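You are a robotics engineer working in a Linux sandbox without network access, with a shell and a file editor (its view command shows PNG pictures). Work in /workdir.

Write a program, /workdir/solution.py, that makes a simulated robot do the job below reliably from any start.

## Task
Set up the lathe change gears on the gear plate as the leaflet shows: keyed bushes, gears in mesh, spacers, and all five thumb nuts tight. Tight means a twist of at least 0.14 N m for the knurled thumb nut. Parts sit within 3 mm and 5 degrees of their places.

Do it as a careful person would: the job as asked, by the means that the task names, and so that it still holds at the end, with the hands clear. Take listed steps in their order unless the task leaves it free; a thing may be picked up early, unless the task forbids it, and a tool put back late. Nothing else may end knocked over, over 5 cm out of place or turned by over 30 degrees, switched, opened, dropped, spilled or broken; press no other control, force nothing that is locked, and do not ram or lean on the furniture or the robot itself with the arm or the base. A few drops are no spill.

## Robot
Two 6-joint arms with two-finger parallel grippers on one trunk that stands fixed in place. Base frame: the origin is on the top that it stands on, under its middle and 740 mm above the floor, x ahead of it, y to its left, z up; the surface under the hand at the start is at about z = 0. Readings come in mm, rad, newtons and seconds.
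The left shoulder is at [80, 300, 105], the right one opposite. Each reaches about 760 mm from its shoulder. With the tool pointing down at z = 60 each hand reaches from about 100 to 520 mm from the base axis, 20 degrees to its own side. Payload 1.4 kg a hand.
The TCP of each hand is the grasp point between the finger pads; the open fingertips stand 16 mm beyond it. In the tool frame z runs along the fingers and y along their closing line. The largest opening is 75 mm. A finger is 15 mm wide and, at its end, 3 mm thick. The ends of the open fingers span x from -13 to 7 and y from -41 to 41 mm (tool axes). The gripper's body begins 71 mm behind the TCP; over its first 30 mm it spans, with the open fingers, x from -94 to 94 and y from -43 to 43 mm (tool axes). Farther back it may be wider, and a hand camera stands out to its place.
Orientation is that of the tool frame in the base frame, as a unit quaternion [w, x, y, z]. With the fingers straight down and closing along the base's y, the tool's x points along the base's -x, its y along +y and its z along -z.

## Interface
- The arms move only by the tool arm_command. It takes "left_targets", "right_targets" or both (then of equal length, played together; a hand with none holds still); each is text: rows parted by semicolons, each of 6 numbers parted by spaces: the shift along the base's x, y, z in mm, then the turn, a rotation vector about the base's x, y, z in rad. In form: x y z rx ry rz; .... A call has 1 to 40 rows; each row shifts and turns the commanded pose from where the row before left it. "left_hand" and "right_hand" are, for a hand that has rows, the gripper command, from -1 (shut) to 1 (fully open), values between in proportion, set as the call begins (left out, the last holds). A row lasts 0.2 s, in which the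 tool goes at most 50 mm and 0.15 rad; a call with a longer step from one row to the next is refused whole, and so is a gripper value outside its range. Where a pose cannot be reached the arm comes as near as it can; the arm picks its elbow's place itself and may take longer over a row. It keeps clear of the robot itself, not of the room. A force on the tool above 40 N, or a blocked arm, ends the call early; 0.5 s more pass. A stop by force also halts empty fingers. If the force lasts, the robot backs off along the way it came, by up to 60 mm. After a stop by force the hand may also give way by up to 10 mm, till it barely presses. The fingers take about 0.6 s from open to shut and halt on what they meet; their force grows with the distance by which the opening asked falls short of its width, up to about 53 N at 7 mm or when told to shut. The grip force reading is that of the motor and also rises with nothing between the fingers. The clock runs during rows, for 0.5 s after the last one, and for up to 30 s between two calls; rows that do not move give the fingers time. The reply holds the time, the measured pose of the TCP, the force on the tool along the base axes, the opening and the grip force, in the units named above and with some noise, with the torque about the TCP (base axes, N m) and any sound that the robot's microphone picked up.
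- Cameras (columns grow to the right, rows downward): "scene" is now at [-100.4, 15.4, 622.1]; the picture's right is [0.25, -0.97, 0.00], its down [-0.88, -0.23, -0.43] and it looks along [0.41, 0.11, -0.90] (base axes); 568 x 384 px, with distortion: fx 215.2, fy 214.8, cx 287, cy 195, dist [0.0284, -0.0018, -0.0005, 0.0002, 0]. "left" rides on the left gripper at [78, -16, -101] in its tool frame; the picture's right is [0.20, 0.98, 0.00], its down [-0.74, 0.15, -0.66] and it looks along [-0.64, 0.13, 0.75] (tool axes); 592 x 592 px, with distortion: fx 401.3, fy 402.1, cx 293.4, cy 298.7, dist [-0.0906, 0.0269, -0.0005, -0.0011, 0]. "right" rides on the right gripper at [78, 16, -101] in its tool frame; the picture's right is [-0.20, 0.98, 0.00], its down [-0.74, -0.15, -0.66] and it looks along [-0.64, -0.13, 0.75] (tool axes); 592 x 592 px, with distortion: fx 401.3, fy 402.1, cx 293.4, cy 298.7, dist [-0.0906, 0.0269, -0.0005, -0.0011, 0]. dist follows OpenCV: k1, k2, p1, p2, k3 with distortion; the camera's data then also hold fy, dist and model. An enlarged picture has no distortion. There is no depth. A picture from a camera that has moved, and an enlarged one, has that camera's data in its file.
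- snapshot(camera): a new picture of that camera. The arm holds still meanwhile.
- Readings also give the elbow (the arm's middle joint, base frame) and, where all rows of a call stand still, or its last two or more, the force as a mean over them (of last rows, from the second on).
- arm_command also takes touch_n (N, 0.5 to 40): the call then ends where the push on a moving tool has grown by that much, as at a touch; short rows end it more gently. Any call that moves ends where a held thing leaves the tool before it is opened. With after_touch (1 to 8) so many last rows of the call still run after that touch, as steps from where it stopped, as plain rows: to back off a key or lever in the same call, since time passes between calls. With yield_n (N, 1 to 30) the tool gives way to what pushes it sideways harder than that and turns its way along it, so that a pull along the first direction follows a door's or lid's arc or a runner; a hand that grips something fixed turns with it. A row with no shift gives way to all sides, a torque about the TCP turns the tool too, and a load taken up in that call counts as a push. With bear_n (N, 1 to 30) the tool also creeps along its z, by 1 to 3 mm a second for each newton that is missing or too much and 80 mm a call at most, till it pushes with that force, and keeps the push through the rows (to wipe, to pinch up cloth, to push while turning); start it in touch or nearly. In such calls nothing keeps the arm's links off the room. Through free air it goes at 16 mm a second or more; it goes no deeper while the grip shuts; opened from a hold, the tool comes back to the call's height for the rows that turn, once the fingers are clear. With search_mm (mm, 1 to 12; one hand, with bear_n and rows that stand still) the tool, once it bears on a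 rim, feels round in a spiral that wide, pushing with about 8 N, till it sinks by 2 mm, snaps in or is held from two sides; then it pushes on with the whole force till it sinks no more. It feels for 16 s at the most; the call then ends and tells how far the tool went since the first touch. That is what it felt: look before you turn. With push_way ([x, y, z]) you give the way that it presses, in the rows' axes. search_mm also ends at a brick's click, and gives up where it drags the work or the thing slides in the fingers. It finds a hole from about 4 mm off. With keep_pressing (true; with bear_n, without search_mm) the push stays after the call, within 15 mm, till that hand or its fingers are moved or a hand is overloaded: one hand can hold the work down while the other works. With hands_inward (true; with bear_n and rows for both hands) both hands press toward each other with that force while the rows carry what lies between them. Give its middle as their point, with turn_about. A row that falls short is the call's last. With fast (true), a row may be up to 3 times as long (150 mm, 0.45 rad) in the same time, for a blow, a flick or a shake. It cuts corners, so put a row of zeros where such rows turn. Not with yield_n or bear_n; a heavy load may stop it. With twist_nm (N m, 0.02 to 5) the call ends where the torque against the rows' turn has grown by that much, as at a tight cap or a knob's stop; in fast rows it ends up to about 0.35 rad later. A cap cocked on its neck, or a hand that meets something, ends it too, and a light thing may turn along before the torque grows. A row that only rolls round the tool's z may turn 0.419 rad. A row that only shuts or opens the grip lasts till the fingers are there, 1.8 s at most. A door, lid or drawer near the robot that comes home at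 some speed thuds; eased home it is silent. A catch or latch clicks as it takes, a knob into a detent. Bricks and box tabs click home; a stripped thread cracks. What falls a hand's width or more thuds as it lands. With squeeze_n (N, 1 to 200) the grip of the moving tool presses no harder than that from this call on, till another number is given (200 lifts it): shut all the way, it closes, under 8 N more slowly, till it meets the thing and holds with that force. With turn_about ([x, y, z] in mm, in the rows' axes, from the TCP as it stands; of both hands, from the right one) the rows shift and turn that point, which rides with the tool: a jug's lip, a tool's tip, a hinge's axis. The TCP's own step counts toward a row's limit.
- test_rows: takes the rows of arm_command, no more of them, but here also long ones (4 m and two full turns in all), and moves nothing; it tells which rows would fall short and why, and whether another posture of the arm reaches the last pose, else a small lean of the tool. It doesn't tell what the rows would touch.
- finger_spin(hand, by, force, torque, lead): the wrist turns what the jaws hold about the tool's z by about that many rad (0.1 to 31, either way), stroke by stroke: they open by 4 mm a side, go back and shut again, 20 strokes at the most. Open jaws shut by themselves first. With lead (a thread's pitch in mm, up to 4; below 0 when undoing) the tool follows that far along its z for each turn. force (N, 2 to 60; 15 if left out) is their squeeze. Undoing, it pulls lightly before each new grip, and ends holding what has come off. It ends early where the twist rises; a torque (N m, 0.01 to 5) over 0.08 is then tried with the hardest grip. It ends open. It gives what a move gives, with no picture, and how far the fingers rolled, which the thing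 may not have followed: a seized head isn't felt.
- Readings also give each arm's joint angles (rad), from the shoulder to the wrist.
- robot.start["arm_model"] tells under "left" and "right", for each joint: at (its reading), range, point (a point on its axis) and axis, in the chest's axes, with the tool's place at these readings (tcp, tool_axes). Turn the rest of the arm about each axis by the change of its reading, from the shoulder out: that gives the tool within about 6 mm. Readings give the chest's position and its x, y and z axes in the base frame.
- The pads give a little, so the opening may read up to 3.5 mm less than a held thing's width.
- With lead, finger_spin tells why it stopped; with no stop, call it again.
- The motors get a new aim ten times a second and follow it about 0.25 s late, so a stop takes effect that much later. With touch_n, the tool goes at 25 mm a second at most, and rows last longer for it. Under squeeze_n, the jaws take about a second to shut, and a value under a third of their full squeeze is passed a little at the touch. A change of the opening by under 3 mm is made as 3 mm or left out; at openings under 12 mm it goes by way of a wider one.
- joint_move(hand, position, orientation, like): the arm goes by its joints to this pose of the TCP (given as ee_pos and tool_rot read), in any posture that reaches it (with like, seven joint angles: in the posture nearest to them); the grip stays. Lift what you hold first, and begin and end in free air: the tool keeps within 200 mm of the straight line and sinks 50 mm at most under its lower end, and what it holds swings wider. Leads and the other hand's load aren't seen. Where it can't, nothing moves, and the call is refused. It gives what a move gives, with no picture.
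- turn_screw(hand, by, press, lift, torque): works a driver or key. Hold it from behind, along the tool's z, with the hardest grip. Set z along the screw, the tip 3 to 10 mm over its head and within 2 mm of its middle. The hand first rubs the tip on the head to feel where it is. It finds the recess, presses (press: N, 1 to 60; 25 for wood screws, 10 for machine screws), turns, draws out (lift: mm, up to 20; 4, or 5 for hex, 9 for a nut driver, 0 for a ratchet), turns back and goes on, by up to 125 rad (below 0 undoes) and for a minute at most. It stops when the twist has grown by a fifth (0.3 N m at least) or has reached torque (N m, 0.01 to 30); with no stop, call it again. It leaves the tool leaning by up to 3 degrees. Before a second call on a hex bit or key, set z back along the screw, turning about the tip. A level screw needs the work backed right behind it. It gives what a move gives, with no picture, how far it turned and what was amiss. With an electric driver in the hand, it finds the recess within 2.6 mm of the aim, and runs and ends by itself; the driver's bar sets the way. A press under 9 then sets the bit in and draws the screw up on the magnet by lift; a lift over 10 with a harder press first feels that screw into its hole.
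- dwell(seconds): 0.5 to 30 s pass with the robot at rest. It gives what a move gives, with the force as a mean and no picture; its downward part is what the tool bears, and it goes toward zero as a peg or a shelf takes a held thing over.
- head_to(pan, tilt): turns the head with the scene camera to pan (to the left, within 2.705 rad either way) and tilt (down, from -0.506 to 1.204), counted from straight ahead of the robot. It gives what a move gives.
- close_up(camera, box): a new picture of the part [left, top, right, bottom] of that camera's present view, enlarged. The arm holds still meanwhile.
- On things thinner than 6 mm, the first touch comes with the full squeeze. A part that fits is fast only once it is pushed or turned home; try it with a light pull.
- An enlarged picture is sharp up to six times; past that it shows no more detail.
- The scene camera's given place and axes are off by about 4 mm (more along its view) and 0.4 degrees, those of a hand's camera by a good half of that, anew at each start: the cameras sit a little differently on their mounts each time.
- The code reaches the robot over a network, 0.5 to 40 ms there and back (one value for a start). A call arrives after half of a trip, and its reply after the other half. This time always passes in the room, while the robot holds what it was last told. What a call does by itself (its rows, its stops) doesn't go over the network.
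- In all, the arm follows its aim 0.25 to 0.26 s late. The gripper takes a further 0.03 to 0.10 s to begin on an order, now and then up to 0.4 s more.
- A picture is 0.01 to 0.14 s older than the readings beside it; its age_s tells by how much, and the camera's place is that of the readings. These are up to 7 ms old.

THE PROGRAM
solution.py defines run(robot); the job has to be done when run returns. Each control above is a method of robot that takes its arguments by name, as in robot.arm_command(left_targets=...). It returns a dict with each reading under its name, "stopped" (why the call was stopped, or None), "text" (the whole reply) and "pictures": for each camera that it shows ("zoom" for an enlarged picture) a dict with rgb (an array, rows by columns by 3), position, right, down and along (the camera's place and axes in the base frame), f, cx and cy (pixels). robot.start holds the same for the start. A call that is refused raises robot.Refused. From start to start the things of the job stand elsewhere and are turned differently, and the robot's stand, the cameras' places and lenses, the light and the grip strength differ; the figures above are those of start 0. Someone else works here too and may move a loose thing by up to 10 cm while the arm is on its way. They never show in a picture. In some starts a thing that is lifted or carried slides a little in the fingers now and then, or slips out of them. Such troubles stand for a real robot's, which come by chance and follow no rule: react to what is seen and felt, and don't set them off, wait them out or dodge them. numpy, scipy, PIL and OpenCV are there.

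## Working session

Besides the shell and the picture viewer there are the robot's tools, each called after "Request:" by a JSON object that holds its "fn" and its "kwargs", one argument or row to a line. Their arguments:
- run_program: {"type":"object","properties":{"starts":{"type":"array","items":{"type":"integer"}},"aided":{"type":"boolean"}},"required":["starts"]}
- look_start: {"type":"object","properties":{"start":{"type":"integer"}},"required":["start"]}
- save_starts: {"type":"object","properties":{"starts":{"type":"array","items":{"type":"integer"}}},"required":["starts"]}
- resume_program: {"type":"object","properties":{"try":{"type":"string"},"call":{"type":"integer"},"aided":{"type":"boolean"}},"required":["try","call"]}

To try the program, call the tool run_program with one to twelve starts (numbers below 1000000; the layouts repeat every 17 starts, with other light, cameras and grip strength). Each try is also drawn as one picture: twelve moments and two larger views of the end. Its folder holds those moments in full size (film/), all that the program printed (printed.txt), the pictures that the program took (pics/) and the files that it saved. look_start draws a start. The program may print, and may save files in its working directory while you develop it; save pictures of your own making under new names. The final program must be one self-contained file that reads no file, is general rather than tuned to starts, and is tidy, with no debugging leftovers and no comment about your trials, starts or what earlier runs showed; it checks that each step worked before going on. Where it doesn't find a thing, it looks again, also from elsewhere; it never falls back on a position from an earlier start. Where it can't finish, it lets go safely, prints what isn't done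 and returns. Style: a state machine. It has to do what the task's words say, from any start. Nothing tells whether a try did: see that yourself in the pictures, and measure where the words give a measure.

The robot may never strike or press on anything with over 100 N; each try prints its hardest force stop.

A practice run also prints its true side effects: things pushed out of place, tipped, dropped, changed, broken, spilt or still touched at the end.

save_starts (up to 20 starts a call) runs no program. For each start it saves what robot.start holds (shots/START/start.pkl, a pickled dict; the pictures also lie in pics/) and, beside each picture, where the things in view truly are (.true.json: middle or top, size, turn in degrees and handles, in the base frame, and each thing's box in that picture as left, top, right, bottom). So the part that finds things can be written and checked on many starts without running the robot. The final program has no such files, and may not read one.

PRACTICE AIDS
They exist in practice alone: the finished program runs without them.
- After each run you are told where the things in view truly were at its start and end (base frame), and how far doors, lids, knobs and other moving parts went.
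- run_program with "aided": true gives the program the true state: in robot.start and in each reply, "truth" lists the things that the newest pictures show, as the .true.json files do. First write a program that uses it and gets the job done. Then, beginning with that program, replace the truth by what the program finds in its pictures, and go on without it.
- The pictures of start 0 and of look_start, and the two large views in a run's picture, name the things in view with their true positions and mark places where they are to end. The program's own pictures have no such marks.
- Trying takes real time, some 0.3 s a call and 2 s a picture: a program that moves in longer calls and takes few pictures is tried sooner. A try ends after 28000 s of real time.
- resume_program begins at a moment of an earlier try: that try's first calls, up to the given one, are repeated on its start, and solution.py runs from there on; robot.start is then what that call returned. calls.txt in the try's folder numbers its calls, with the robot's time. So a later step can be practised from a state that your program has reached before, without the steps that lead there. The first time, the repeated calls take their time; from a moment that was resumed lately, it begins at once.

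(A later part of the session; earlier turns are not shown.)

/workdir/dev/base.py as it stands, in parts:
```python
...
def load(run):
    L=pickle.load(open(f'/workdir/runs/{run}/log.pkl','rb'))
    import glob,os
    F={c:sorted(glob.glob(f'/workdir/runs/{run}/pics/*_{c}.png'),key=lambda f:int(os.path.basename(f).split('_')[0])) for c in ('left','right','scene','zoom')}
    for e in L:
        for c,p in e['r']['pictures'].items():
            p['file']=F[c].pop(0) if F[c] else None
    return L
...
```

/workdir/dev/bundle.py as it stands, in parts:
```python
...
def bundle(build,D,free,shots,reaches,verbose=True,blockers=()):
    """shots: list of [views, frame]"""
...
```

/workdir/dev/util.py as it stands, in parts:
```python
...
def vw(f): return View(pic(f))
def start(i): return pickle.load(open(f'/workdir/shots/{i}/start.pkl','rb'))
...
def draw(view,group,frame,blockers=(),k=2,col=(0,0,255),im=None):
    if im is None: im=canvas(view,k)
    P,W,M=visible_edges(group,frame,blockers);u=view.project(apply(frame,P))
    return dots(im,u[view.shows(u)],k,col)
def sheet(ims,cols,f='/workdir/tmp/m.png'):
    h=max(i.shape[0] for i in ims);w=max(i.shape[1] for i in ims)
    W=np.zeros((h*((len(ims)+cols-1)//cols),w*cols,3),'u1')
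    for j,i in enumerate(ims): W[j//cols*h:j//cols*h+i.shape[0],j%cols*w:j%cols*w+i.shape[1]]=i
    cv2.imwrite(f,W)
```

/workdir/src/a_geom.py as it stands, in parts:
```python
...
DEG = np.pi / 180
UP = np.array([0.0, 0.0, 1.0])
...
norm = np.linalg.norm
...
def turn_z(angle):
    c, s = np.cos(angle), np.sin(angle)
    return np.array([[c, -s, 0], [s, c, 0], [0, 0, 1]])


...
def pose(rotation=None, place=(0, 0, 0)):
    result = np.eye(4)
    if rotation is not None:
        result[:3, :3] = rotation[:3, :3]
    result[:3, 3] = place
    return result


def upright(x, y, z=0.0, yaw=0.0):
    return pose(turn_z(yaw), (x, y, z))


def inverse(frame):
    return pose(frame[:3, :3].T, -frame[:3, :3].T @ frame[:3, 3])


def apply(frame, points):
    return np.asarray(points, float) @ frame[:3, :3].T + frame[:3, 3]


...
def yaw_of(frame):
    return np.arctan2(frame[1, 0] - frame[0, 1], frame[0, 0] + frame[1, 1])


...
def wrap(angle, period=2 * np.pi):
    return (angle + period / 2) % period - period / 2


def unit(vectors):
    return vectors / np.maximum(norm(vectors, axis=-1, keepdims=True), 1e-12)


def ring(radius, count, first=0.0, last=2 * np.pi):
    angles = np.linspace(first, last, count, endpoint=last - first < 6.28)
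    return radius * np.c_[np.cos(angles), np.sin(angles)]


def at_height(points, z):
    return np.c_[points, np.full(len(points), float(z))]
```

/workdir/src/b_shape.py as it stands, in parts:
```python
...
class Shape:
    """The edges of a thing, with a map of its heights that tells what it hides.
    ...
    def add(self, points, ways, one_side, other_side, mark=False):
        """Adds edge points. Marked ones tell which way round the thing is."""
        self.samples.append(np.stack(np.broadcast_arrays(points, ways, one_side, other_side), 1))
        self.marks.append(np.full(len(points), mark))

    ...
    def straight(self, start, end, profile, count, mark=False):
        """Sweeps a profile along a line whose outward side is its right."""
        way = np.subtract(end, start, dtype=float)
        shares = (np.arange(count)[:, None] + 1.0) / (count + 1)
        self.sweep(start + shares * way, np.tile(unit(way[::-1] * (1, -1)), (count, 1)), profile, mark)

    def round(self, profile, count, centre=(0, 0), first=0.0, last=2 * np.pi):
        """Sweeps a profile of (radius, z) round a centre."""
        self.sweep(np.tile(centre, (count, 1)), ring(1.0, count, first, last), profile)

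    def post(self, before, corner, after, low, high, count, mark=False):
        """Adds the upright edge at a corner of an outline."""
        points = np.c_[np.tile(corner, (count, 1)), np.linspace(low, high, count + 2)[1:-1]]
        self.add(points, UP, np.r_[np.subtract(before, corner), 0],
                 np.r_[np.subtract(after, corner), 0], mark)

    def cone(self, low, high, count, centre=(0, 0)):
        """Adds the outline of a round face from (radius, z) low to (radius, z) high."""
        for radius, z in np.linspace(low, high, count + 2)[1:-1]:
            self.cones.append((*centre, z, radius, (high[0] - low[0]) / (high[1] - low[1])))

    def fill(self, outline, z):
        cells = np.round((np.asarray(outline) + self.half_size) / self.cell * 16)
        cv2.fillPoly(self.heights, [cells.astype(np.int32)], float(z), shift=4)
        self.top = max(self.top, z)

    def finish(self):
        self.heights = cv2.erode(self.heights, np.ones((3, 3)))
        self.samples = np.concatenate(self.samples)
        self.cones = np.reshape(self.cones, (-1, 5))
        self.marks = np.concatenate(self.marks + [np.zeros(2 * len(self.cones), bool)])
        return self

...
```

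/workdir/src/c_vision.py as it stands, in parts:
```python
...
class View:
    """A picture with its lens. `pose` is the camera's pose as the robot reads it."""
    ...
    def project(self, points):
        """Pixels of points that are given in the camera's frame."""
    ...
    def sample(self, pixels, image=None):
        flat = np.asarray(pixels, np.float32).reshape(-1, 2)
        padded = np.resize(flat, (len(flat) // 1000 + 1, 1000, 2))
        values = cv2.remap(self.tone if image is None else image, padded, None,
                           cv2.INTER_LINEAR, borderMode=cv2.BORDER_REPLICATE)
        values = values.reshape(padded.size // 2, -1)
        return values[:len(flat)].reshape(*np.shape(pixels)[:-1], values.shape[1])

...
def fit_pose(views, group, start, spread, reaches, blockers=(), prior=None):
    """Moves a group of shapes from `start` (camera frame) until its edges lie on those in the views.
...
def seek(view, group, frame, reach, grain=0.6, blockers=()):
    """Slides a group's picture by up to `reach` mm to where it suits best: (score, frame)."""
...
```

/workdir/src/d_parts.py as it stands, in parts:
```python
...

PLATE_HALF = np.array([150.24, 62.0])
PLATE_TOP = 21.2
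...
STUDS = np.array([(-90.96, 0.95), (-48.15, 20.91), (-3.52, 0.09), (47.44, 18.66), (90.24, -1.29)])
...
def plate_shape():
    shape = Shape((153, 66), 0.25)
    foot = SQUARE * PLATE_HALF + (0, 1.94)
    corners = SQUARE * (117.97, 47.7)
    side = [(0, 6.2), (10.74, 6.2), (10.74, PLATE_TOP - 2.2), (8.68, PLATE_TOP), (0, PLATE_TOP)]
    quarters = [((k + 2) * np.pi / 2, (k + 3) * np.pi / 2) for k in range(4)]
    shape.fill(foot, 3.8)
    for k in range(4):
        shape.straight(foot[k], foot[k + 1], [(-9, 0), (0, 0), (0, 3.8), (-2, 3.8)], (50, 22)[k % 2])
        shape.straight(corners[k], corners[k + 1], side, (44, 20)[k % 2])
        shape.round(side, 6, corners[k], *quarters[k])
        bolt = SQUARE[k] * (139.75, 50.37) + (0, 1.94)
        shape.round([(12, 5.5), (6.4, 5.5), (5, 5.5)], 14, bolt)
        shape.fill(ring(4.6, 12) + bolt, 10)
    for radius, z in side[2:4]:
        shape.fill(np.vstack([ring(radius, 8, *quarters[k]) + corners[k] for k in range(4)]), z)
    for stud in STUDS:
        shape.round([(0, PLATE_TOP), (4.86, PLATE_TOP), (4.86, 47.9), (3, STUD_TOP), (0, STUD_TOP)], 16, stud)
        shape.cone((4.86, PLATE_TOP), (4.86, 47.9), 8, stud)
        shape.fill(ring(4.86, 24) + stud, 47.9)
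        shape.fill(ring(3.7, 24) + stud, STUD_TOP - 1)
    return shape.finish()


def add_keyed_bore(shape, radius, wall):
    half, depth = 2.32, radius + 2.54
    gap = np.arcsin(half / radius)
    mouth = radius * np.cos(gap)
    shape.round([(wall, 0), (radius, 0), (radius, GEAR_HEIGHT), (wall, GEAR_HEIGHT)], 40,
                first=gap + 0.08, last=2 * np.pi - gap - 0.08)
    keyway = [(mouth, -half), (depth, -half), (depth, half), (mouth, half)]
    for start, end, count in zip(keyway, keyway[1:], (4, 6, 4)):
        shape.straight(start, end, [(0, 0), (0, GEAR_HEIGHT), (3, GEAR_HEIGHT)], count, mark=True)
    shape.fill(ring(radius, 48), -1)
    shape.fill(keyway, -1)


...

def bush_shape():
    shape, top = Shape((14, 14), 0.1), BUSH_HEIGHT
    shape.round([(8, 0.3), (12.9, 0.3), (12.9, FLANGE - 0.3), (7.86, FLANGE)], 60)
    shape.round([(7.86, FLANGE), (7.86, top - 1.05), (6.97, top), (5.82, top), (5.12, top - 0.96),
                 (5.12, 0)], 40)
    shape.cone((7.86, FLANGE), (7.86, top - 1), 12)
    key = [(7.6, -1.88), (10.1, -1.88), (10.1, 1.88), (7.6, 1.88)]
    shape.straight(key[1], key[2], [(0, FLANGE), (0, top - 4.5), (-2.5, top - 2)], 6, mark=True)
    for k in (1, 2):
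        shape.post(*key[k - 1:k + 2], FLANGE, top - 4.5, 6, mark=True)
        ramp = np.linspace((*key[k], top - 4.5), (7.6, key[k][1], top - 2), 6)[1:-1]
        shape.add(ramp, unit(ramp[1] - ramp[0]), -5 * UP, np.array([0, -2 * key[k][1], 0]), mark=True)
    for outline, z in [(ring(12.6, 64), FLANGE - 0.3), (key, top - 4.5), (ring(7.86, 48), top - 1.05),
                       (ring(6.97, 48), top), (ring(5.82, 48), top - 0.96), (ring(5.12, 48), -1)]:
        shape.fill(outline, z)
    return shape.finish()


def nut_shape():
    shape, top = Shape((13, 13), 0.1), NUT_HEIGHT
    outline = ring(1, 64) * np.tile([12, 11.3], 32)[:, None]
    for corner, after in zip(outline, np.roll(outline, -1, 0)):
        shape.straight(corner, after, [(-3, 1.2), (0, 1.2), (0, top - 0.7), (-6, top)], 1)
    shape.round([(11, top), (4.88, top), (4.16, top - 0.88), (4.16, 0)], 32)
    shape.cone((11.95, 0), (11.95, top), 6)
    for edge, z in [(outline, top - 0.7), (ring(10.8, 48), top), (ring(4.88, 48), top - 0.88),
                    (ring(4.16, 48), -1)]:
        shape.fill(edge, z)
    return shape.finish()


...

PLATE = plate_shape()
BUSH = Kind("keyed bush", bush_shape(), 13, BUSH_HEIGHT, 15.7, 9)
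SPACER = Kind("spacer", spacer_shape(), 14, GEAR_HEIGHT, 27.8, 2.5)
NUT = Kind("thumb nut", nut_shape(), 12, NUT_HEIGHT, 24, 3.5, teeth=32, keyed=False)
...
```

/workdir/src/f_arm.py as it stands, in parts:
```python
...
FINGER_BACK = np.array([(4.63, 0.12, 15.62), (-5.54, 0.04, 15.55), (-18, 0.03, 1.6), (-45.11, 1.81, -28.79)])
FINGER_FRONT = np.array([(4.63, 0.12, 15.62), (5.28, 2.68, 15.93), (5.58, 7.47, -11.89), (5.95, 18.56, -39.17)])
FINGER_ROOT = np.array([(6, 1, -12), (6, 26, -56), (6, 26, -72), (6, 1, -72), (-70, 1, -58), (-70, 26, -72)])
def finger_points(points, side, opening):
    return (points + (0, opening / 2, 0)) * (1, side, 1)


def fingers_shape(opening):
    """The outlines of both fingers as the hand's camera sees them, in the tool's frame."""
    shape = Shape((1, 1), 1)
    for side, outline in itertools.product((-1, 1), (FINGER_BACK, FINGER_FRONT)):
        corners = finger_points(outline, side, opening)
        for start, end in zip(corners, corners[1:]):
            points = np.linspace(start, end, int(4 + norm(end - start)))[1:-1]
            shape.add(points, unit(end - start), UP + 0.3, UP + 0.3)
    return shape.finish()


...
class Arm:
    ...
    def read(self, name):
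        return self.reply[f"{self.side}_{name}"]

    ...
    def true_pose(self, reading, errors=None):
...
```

View /workdir/tmp/m.png

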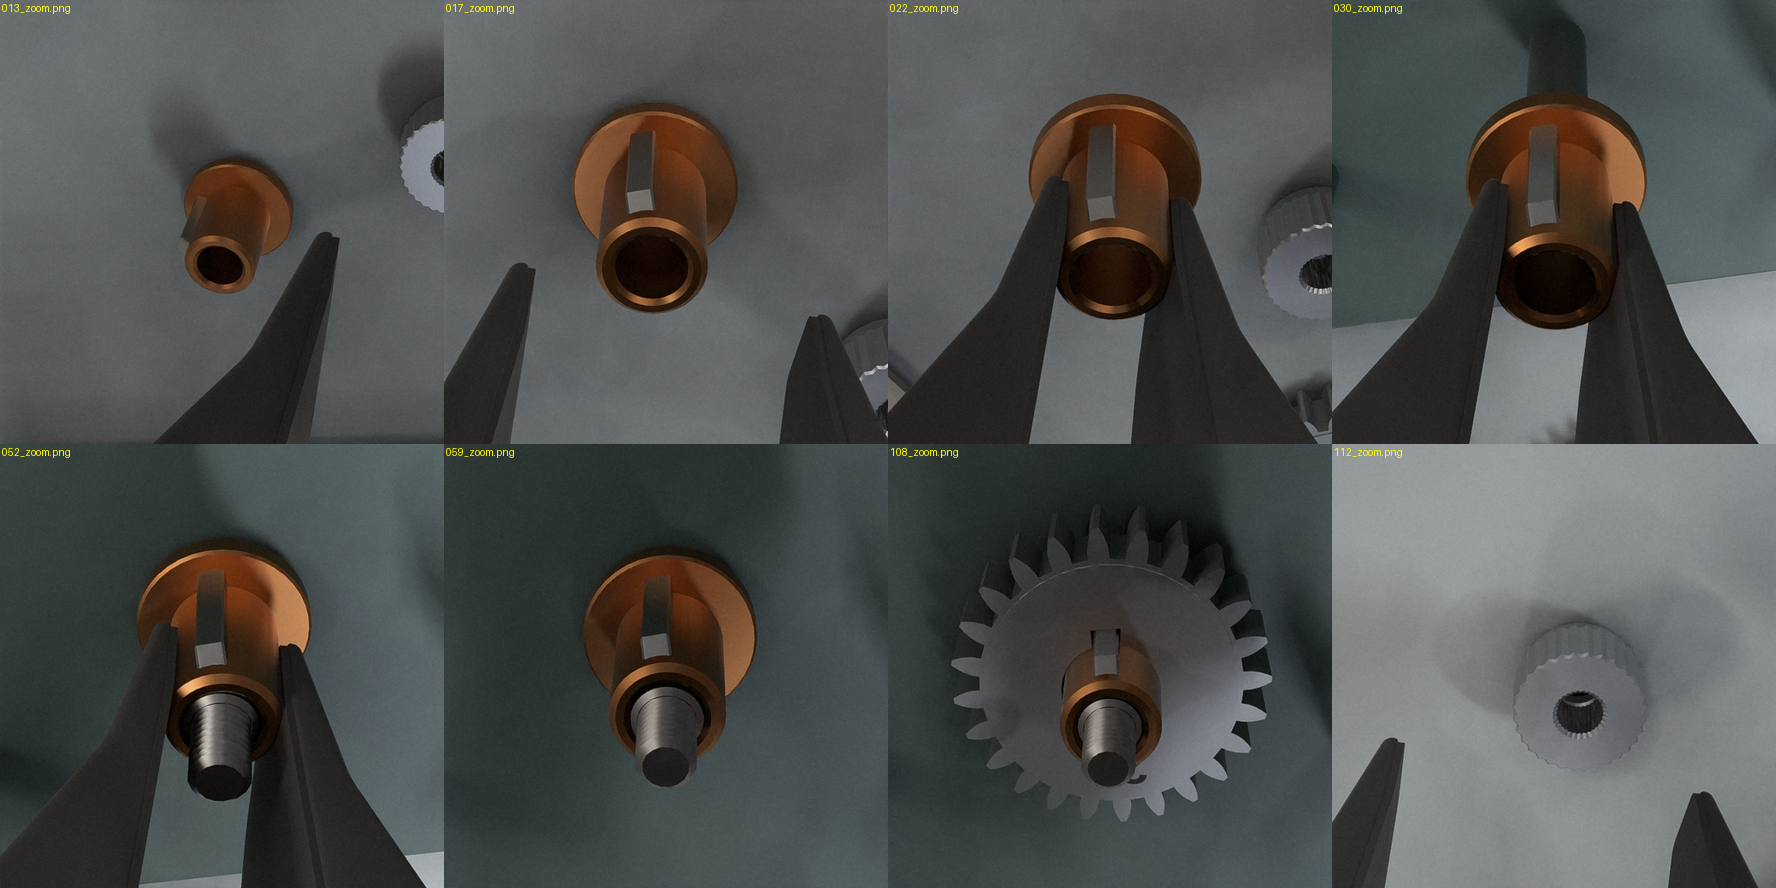

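```bash
cd /workdir/dev && cat > l2.py <<'EOF'
from util import *
import util
from bundle import bundle
from f_arm import *
DB=dict(rf=13,hf=4,cf=.6,ro=7.9,h=27.6,co=1,coz=1,ri=5.1,ci=.7,ciz=.9,kw=1.9,kd=10.1,kh=23.2,kt=25.7,cb=.6,cfz=.6,k0=4)
def bush(D,fill=True):
    g=type('o',(),D);s=Shape((14,14),.1 if fill else 10)
    s.round([(g.rf-g.cb,0),(g.rf,g.cb),(g.rf,g.hf-g.cfz),(g.rf-g.cf,g.hf),(g.ro,g.hf)],60)
    s.round([(g.rf,g.hf),(g.ro,g.hf),(g.ro,g.h-g.coz),(g.ro-g.co,g.h),(g.ri+g.ci,g.h),(g.ri,g.h-g.ciz),(g.ri,0)],40)
    s.cone((g.ro,g.hf),(g.ro,g.h-1),12)
    key=[(7.65,-g.kw),(g.kd,-g.kw),(g.kd,g.kw),(7.65,g.kw)]
    s.straight(key[1],key[2],[(3,g.k0),(0,g.k0),(0,g.kh),(7.8-g.kd,g.kt),(7.8-g.kd,g.h)],6,True)
    for k in (1,2):
        s.post(*key[k-1:k+2],g.hf,g.kh,6,True)
        ramp=np.linspace((*key[k],g.kh),(7.8,key[k][1],g.kt),6)[1:-1]
        s.add(ramp,unit(ramp[1]-ramp[0]),-5*UP,np.array([0,-2*key[k][1],0]),mark=True)
    s.fill(ring(g.rf,64),g.hf-g.cfz);s.fill(ring(g.rf-g.cf,64),g.hf);s.fill(key,g.kh);s.fill(ring(g.ro,48),g.h-g.coz);s.fill(ring(g.ro-g.co,48),g.h);s.fill(ring(g.ri+g.ci,48),g.h-g.ciz);s.fill(ring(g.ri,48),-1)
    return s.finish()
arm,H,plate=pickle.load(open('/workdir/runs/009_start0/state.pkl','rb'))
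s0=start(0);nom=inverse(pose(Rotation.from_quat(np.roll(s0['left_tool_rot'],-1)).as_matrix(),s0['left_ee_pos']))@View(s0['pictures']['left']).pose
def tool(v): return arm.true_pose(v.pose@inverse(nom))
def mask(v,op):
    tip = np.vstack([FINGER_BACK[:3], FINGER_FRONT[:3]]);rest = np.vstack([FINGER_BACK[2:], FINGER_FRONT[2:], FINGER_ROOT])
    for side, points in itertools.product((-1, 1), (tip, rest)):
        hull = cv2.convexHull(np.round(v.project(apply(inverse(arm.mount), finger_points(points, side, op)))).astype(np.int32))
        cv2.fillConvexPoly(v.clear, hull, 0);cv2.polylines(v.clear, [hull], True, 0, 20)
    return v
L=lambda n,op,c='zoom':mask(vw('/workdir/runs/009_start0/pics/%03d_%s.png'%(n,c)),op)
Hb=pose(FINGERS_DOWN)@upright(-1.8,0,-25.4,-158.9*DEG)
shots=[];S=bush(DB)
for n,op,W in [(13,36,upright(444,37,0,-105*DEG)),(17,36,upright(444,37,0,-105*DEG)),(22,14.6,None),(30,14.6,None),(38,14.6,None),(52,14.6,None),(59,75,plate@upright(*STUDS[2],22,-np.pi/2))]:
    v=L(n,op);F=inverse(arm.mount)@Hb if W is None else inverse(tool(v)@arm.mount)@W
    F=seek(v,[(S,I)],F,10)[1];F=fit_pose([v],[(S,I)],F,[9,9,9,.02,.02,.1],[1.5,1,.7,.5]).pose;shots.append([[v],F])
if __name__=='__main__':
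    D=bundle(bush,DB,[k for k in DB if k not in('rf','hf')],shots,[.5,.5,.4,.4,.3,.3,.25,.25,.2,.2,.2])
    S=bush(D)
    for (v,),F in shots: W=tool(v)@arm.mount@F;print(W[:3,3],W[:2,2]/DEG,(arm.mount@F)[:3,3],(arm.mount@F)[:2,2]/DEG)
    for k,(n,op) in ((5,(51,14.6)),(6,(58,75))):
        w=L(n,op,'left');p=fit_pose([w],[(PLATE,I)],inverse(tool(w)@arm.mount)@plate,[5]*3+[.03]*3,[3,2,1.5,1,.7,.5],[(S,upright(*STUDS[2],22))]).pose
        W=inverse(p)@shots[k][1];print('in plate',W[:3,3],W[:2,2]/DEG)
    sheet([util.draw(shots[k][0][0],[(S,I)],shots[k][1],k=2)[100:900,200:950] for k in (1,6)],2)
EOF
python l2.py
```

```text
med res 0.028 cf=0.23(0.02) ro=7.92(0.01) h=26.63(0.08) co=0.89(0.01) coz=1.06(0.03) ri=5.18(0.01) ci=0.71(0.01) ciz=0.81(0.02) kw=1.76(0.01) kd=10.19(0.05) kh=22.02(0.12) kt=25.48(0.09) cb=-0.21(0.80) cfz=0.84(0.05) k0=3.48(1.00)
[446.65  36.26  -0.44] [ 0.12 -0.08] [-56.73 -45.46 117.75] [-0.94 -0.52]
[446.89  35.08  -0.52] [0.31 0.13] [-0.27 -2.1  54.77] [-0.19 -0.36]
[444.25  35.52  34.82] [0.33 0.04] [ 1.2   0.11 26.2 ] [-0.38 -0.21]
[298.57 163.69  61.4 ] [ 0.47 -0.2 ] [ 1.23  0.07 26.22] [-0.47 -0.07]
[296.62 163.69  64.36] [ 1.88 -0.06] [ 1.22  0.04 26.23] [-0.48  0.04]
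[298.83 164.05  20.44] [0.48 0.43] [-0.4   0.28 27.86] [ 0.42 -0.1 ]
[297.85 164.66  21.65] [-0.53  0.09] [-1.09  0.57 62.62] [ 1.26 -0.83]
in plate [-3.22  1.12 20.47] [-0.52  0.27]
in plate [-3.52  0.37 21.44] [-0.17 -0.73]
```

View /workdir/tmp/m.png

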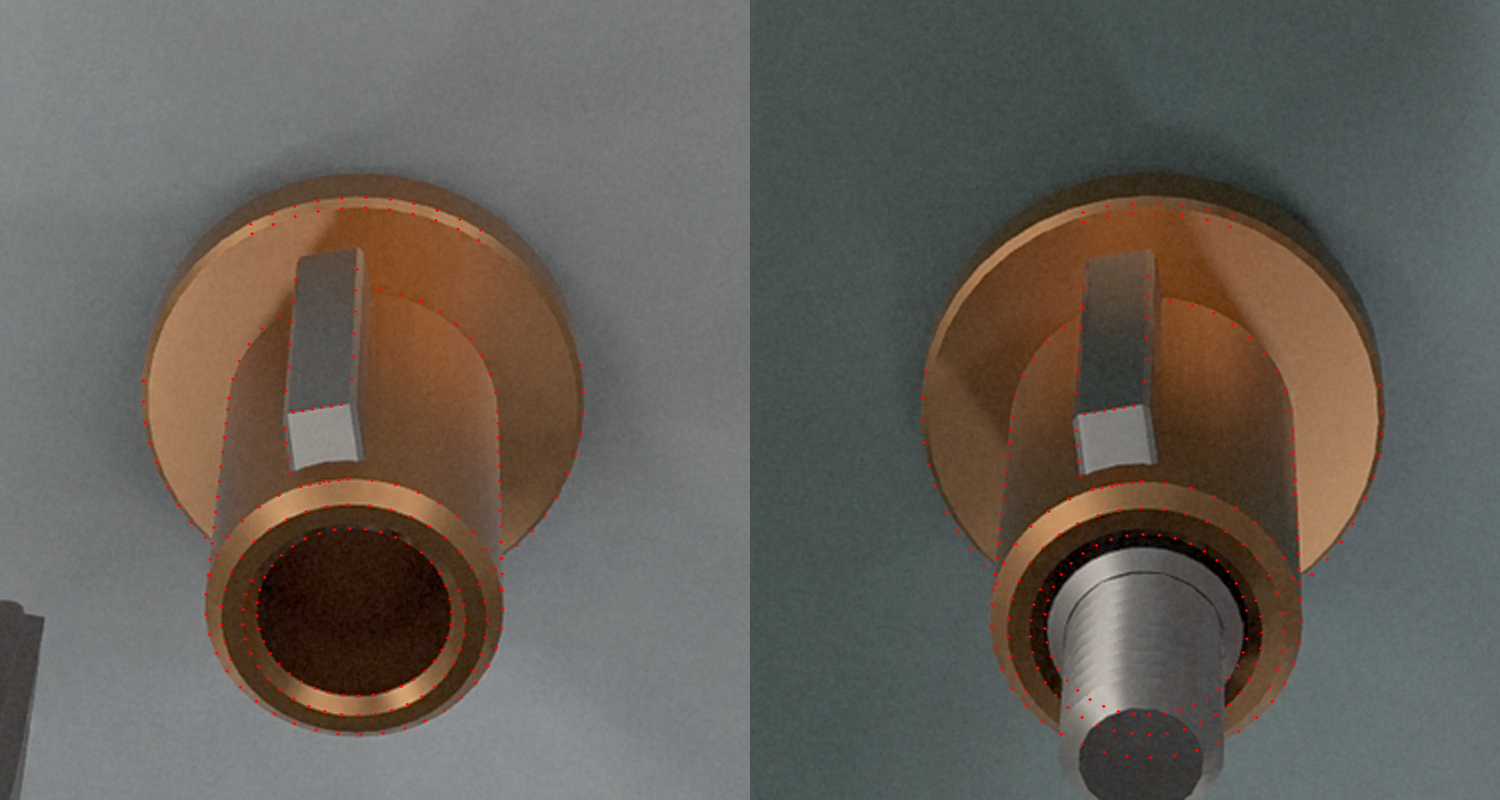

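```bash
cd /workdir/dev && sed -i 's/s.round(\[(g.rf-g.cb,0),(g.rf,g.cb),/s.round([(5,0),(g.rf,0),/; s/not in(.rf.,.hf.)/not in("rf","cb")/; s/(3,g.k0),(0,g.k0)/(3,g.hf),(0,g.hf)/; s/h=27.6/h=26.7/; s/kh=23.2/kh=22.1/' l2.py && python l2.py && cat > l3.py <<'EOF'
from l2 import *
# gear & nut on the plate, many views
R='/workdir/runs/011_start0/pics/'
g=GEARS[24]
for f,z in [('/workdir/runs/009_start0/pics/107_left.png','/workdir/runs/009_start0/pics/108_zoom.png'),('/workdir/runs/009_start0/pics/100_left.png','/workdir/runs/009_start0/pics/101_zoom.png')]+list(zip(sorted(glob.glob(R+'*left.png')),sorted(glob.glob(R+'*zoom.png'))[1:]))[::3]+[('/workdir/runs/010_start0/pics/143_left.png','/workdir/runs/010_start0/pics/144_zoom.png')]:
    op=36 if '011' in f else 51 if '100' in f else 75
    w=mask(vw(f),op);v=mask(vw(z),op);G=upright(*STUDS[2],26,-np.pi/2)
    pf=fit_pose([w],[(PLATE,I)],inverse(tool(w)@arm.mount)@plate,[5]*3+[.03]*3,[3,2,1.5,1,.7,.5],[(g.shape,G)]);p=pf.pose
    F=max((seek(w,[(g.shape,I)],p@G@pose(turn_z(a)),2) for a in np.arange(-7,8,2.5)*DEG),key=lambda x:x[0])[1]
    gf=fit_pose([w,v],[(g.shape,I)],F,[5]*3+[.03]*3,[1,.7,.5,.4,.3],[(BUSH.shape,upright(0,0,-4)),(NUT.shape,upright(0,0,28))][:1 if '009' in f else 2])
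    W=inverse(p)@gf.pose;print(f[-25:],W[:3,3],W[:2,2]/DEG,'%.2f %.2f'%(pf.share,gf.share),'cam',inverse(p)[:3,3])
EOF
python l3.py
```

```text
med res 0.022 hf=4.06(0.05) cf=0.28(0.02) ro=7.84(0.01) h=26.97(0.08) co=0.87(0.01) coz=1.07(0.03) ri=5.14(0.01) ci=0.71(0.01) ciz=0.81(0.02) kw=1.89(0.01) kd=10.31(0.03) kh=22.70(0.10) kt=23.97(0.09) cfz=0.86(0.05) k0=4.00(1.00)
[446.61  36.32  -0.37] [-0.39  0.06] [-56.68 -45.4  117.68] [-0.42 -0.45]
[446.85  35.01  -0.27] [ 0.02 -0.41] [-0.19 -2.12 54.51] [ 0.41 -0.45]
[444.27  35.57  34.76] [ 0.09 -0.51] [ 1.16  0.13 26.26] [ 0.21 -0.34]
[298.67 163.67  61.24] [-0.08 -0.12] [ 1.12  0.08 26.38] [ 0.08 -0.2 ]
[296.68 163.68  64.27] [1.28 0.  ] [ 1.16  0.06 26.31] [ 0.1  -0.11]
[297.24 164.41  22.18] [0.74 0.38] [ 1.25  0.03 26.14] [ 0.17 -0.06]
[297.03 164.85  22.58] [-0.28 -0.04] [-0.25  0.45 61.7 ] [ 0.98 -0.86]
in plate [-3.59 -0.49 22.19] [-0.47  0.52]
in plate [-3.72 -0.45 22.36] [-0.04 -0.49]
_start0/pics/107_left.png [-3.53 -0.3  26.31] [ 0.01 -0.05] 0.85 0.94 cam [-12.74 -79.9  187.55]
_start0/pics/100_left.png [-3.41 -0.17 26.06] [-0.23 -0.2 ] 0.89 0.87 cam [-12.53 -79.34 149.21]
_start0/pics/148_left.png [-3.    0.19 26.09] [ 0.05 -0.02] 0.81 0.90 cam [ 78.51 -10.91 182.  ]
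_start0/pics/172_left.png [-3.3   0.7  25.94] [ 0.78 -1.11] 0.79 0.78 cam [ 80.04 -10.44 178.64]
_start0/pics/196_left.png [-3.03  0.21 26.01] [ 0.09 -0.02] 0.83 0.91 cam [ 81.01  -8.61 177.75]
_start0/pics/220_left.png [-2.91  0.16 26.21] [ 0.02 -0.11] 0.82 0.91 cam [ 82.9  -10.89 174.39]
_start0/pics/143_left.png [-4.41  0.42 26.01] [0.06 0.11] 0.75 0.93 cam [-48.39  64.12 140.43]
```

```bash
cd /workdir/src && python - <<'EOF'
s=open('d_parts.py').read()
a=s.index('PLATE_HALF');b=s.index('def add_keyed_bore')
s=s[:a]+'''PLATE_HALF = np.array([149.5, 61.7])
PLATE_TOP = 22.0
SHOULDER = 49.2
STUD_TOP = 60.6
STUDS = np.array([(-90.5, 0.95), (-47.91, 20.8), (-3.5, 0.09), (47.2, 18.57), (89.79, -1.28)])
FLANGE = 4.0
BUSH_HEIGHT = 27.0
GEAR_HEIGHT = 11.0
NUT_HEIGHT = 15.0
LEAFLET_SIZE = np.array([420.0, 297.0])
LEAFLET_LEAN = 30 * DEG
LEAFLET_DEPTH = 190.0
SQUARE = np.array([(-1, -1), (1, -1), (1, 1), (-1, 1), (-1, -1)])


def plate_shape():
    shape = Shape((153, 66), 0.25)
    foot = SQUARE * PLATE_HALF + (0, 1.93)
    corners = SQUARE * (117.38, 47.46)
    side = [(0, 7.1), (10.69, 7.1), (10.69, PLATE_TOP - 2.2), (8.64, PLATE_TOP), (0, PLATE_TOP)]
    quarters = [((k + 2) * np.pi / 2, (k + 3) * np.pi / 2) for k in range(4)]
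    shape.fill(foot, 4.7)
    for k in range(4):
        shape.straight(foot[k], foot[k + 1], [(-9, 0.9), (0, 0.9), (0, 4.7), (-2, 4.7)], (50, 22)[k % 2])
        shape.straight(corners[k], corners[k + 1], side, (44, 20)[k % 2])
        shape.round(side, 6, corners[k], *quarters[k])
        bolt = SQUARE[k] * (139.05, 50.12) + (0, 1.93)
        shape.round([(12, 6.4), (6.37, 6.4), (5, 6.4)], 14, bolt)
        shape.fill(ring(4.6, 12) + bolt, 11)
    for radius, z in side[2:4]:
        shape.fill(np.vstack([ring(radius, 8, *quarters[k]) + corners[k] for k in range(4)]), z)
    for stud in STUDS:
        shape.round([(0, PLATE_TOP), (4.84, PLATE_TOP), (4.84, SHOULDER - 0.6), (3, STUD_TOP), (0, STUD_TOP)],
                    16, stud)
        shape.cone((4.84, PLATE_TOP), (4.84, SHOULDER), 8, stud)
        shape.fill(ring(4.84, 24) + stud, SHOULDER - 0.6)
        shape.fill(ring(3.9, 24) + stud, STUD_TOP - 1)
    return shape.finish()


def on_leaflet(points):
    """Places on the leaflet's face, counted from the middle of its lower edge, in the leaflet's frame."""
    return np.asarray(points, float) @ [(1, 0, 0), (0, np.sin(LEAFLET_LEAN), np.cos(LEAFLET_LEAN))] + 3 * UP


LEAFLET_FACE = (SQUARE[:4] + (0, 1)) * LEAFLET_SIZE / 2
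LEAFLET_PRINT = np.array([[(19, 9), (185, 9), (185, 78), (19, 78)],
                          [(-187.5, 38), (-29.5, 9.5), (-13.5, 54.5), (-169, 83.5)],
                          [(-197, 220), (-113, 205), (-105.5, 228), (-186.5, 244.5)],
                          [(-196, 275), (92, 275), (92, 294), (-196, 294)]])


def leaflet_shape():
    shape = Shape((1, 1), 1)
    for outline in (LEAFLET_FACE, *LEAFLET_PRINT[:3]):
        shape.wire(on_leaflet(outline[[0, 1, 2, 3, 0]]), 8)
    return shape.finish()


'''+s[b:]
a=s.index('def bush_shape');b=s.index('def nut_shape')
s=s[:a]+'''def bush_shape():
    shape, top = Shape((14, 14), 0.1), BUSH_HEIGHT
    shape.round([(5, 0), (13, 0), (13, FLANGE - 0.8), (12.72, FLANGE), (7.84, FLANGE)], 60)
    shape.round([(13, FLANGE), (7.84, FLANGE), (7.84, top - 1.07), (6.97, top), (5.85, top),
                 (5.14, top - 0.81), (5.14, 0)], 40)
    shape.cone((7.84, FLANGE), (7.84, top - 1), 12)
    key = [(7.6, -1.89), (10.3, -1.89), (10.3, 1.89), (7.6, 1.89)]
    shape.straight(key[1], key[2], [(3, FLANGE), (0, FLANGE), (0, top - 4.3), (-2.5, top - 3), (-2.5, top)],
                   6, mark=True)
    for k in (1, 2):
        shape.post(*key[k - 1:k + 2], FLANGE, top - 4.3, 6, mark=True)
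        ramp = np.linspace((*key[k], top - 4.3), (7.7, key[k][1], top - 3), 6)[1:-1]
        shape.add(ramp, unit(ramp[1] - ramp[0]), -5 * UP, np.array([0, -2 * key[k][1], 0]), mark=True)
    for outline, z in [(ring(13, 64), FLANGE - 0.8), (ring(12.72, 64), FLANGE), (key, top - 4.3),
                       (ring(7.84, 48), top - 1.07), (ring(6.97, 48), top), (ring(5.85, 48), top - 0.81),
                       (ring(5.14, 48), -1)]:
        shape.fill(outline, z)
    return shape.finish()


'''+s[b:]
s=s.replace("[(-3, 1.2), (0, 1.2), (0, top","[(-3, 1.7), (0, 1.7), (0, top").replace("shape.cone((11.95, 0)","shape.cone((11.95, 1)")
s=s.replace("PLATE = plate_shape()\n","PLATE = plate_shape()\nLEAFLET = leaflet_shape()\n")
open('d_parts.py','w').write(s)
s=open('b_shape.py').read()
s=s.replace('''    def cone(self''','''    def wire(self, corners, spacing):
        """Adds a line through corners that shows from every side."""
        for start, end in zip(corners, corners[1:]):
            points = np.linspace(start, end, int(4 + norm(end - start) / spacing))[1:-1]
            self.add(points, unit(end - start), UP + 0.3, UP + 0.3)

    def cone(self''')
open('b_shape.py','w').write(s)
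s=open('f_arm.py').read()
a=s.index("        corners = finger_points(outline");b=s.index("    return shape.finish()")
s=s[:a]+"        shape.wire(finger_points(outline, side, opening), 1)\n"+s[b:]
open('f_arm.py','w').write(s)
EOF
cd ../dev && python l3.py && cat > l4.py <<'EOF'
from util import *
from d_parts import *
def grid(xs, ys):
    return np.stack(np.meshgrid(xs, ys), -1).reshape(-1, 2)
def likely_places(view, camera, points, tones, places, yaws, count):
    grey = cv2.GaussianBlur(view.tone.mean(-1), (0, 0), 1.0)
    back = inverse(camera).astype(np.float32)
    centres = apply(back, at_height(places, 0)).astype(np.float32)
    pattern = unit(tones - tones.mean())
    scores = []
    for yaw in yaws:
        seen = centres[:, None] + (points @ (back[:3, :3] @ turn_z(yaw)).T).astype(np.float32)
        found = view.sample(view.project(seen), grey)[..., 0]
        scores.append(found @ pattern / np.sqrt(len(points) * (found.var(1) + 15 ** 2)))
    scores=np.array(scores)
    best = np.argsort(-scores, None)[:3000]
    out=[]
    for k, n in zip(*np.unravel_index(best, scores.shape)):
        if all(norm(places[n]-o[1][:2,3])>30 or abs(wrap(yaws[k]-yaw_of(o[1])))>.3 for o in out): out.append((scores[k,n],upright(*places[n], 0, yaws[k])))
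        if len(out)==count: break
    return out
def inside(outline,points): return np.array([cv2.pointPolygonTest(np.float32(outline),tuple(map(float,p)),False)>0 for p in points])
ims=[];res={}
for i in range(17):
    v=View(start(i)['pictures']['scene']);t=time.time()
    P=np.vstack([at_height(grid(np.linspace(-138,138,9),[-50,0,50]),20),at_height(grid(np.linspace(-150,150,9),[-82,88]),0),at_height(grid([-168,168],[-40,0,40]),0)])
    c=likely_places(v,v.pose,P,1.*(P[:,2]==0),grid(np.arange(-100,750,12),np.arange(-700,700,12)),np.arange(0,180,7.5)*DEG,2)
    fs=[fit_pose([v],[(PLATE,I)],inverse(v.pose)@c[0][1]@upright(0,0,0,a),[20,20,.1,1e-4,1e-4,.2],[14,10,8,5,3,2]) for a in (0,np.pi)]
    W=[v.pose@f.pose for f in fs];W=min(W,key=lambda w:abs(wrap(yaw_of(w)+np.pi/2)))
    uv=grid(np.linspace(-195,195,14),np.linspace(20,284,10));T=1.-np.any([inside(o,uv) for o in LEAFLET_PRINT],0)
    out=np.vstack([grid(np.linspace(-195,195,8),[-18,312]),grid([-225,225],np.linspace(20,284,6))])
    l=likely_places(v,v.pose,on_leaflet(np.vstack([uv,out])),np.r_[T,np.full(len(out),.6)],W[:2,3]+grid(np.arange(-500,500,14),np.arange(-500,500,14)),yaw_of(W)+np.arange(-35,36,5)*DEG,2)
    f=fit_pose([v],[(LEAFLET,I)],inverse(v.pose)@l[0][1],[20,20,.1,1e-4,1e-4,.2],[14,10,8,5,3,2]);Lf=v.pose@f.pose
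    print(i,'%.2f %.2f'%(c[0][0],c[1][0]),W[:2,3],'%.1f'%(yaw_of(W)/DEG),'| %.2f %.2f %.2f'%(l[0][0],l[1][0],f.share),Lf[:2,3],(inverse(W)@Lf)[:2,3],'%.1f'%(yaw_of(inverse(W)@Lf)/DEG),'%.1fs'%(time.time()-t))
    res[i]=(W,Lf)
    ims.append(draw(v,[(LEAFLET,I)],f.pose,k=1,im=draw(v,[(PLATE,I)],inverse(v.pose)@W,k=1))[:280,100:470])
sheet(ims[:15],5);pickle.dump(res,open('fix.pkl','wb'))
EOF
python l4.py
```

```text
_start0/pics/107_left.png [-3.46  0.1  26.28] [ 0.01 -0.05] 0.86 0.94 cam [-12.67 -79.5  187.52]
_start0/pics/100_left.png [-3.35  0.23 26.23] [-0.23 -0.19] 0.89 0.87 cam [-12.47 -78.92 149.39]
_start0/pics/148_left.png [-3.4   0.24 26.09] [ 0.06 -0.02] 0.80 0.90 cam [ 78.12 -10.86 182.  ]
_start0/pics/172_left.png [-3.7   0.75 25.96] [ 0.79 -1.11] 0.80 0.78 cam [ 79.64 -10.41 178.65]
_start0/pics/196_left.png [-3.44  0.25 26.03] [ 0.1  -0.01] 0.85 0.91 cam [ 80.61  -8.55 177.77]
_start0/pics/220_left.png [-3.33  0.22 26.24] [ 0.02 -0.1 ] 0.82 0.91 cam [ 82.48 -10.83 174.43]
_start0/pics/143_left.png [-4.16  0.1  26.21] [0.06 0.12] 0.76 0.93 cam [-48.14  63.8  140.63]
0 0.69 0.63 [291.31 158.48] -90.0 | 0.58 0.54 0.73 [524.5   74.21] [ 84.43 233.13] 6.3 2.5s
1 0.65 0.65 [ 572.89 -625.06] -32.3 | 0.49 0.48 0.20 [ 451.1  -498.43] [-170.6    41.99] -4.6 2.5s
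2 0.71 0.59 [ 343.14 -145.49] -45.0 | 0.55 0.43 0.81 [565.98 -50.15] [ 90.17 224.99] 9.2 2.3s
3 0.73 0.63 [ 311.66 -172.49] -45.2 | 0.50 0.43 0.85 [510.27  -6.56] [ 22.39 257.83] 0.5 2.3s
4 0.69 0.67 [ 234.25 -649.66] -44.8 | 0.50 0.49 0.35 [ 247.41 -612.6 ] [-16.8   35.55] -0.4 2.1s
5 0.65 0.64 [242.48 214.95] -90.3 | 0.48 0.46 0.30 [545.79 133.99] [ 79.45 303.71] -20.1 2.4s
6 0.67 0.63 [285.41 158.76] -89.8 | 0.54 0.51 0.18 [ 74.7  433.14] [-275.24 -209.59] -12.7 2.4s
7 0.61 0.60 [ 524.85 -701.61] -83.3 | 0.45 0.43 1.00 [  682.1  -1031.75] [346.21 117.72] -6.8 2.5s
8 0.68 0.60 [286.37 157.93] -89.8 | 0.56 0.51 0.80 [510.26  37.13] [121.72 223.39] -4.5 2.2s
9 0.66 0.65 [ 129.26 -539.97] -43.5 | 0.47 0.47 0.00 [ 371.26 -969.97] [ 471.5  -145.42] -25.0 2.2s
10 0.70 0.59 [ 299.41 -177.52] -45.1 | 0.60 0.48 0.80 [484.4  -32.16] [ 27.54 233.65] -0.4 2.1s
11 0.66 0.62 [249.39 212.54] -90.4 | 0.56 0.46 0.73 [447.83  46.01] [165.21 199.54] -0.0 2.3s
12 0.63 0.62 [291.49 152.68] -89.7 | 0.51 0.46 0.70 [470.94 121.91] [ 31.85 179.26] -1.3 1.9s
13 0.67 0.62 [324.92 187.56] -135.2 | 0.59 0.52 0.66 [414.84 -11.15] [ 76.29 204.33] -2.1 2.2s
14 0.65 0.64 [ 356.41 -698.49] -55.2 | 0.53 0.53 0.33 [ 801.31 -847.1 ] [376.02 280.42] -14.4 2.1s
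15 0.65 0.61 [282.8  157.41] -90.1 | 0.52 0.46 0.90 [472.41  90.76] [ 66.38 189.7 ] -2.8 2.1s
16 0.78 0.66 [ 552.68 -696.63] -62.2 | 0.59 0.59 0.75 [ 176.93 -729.19] [-146.72 -347.45] -26.0 2.2s
```

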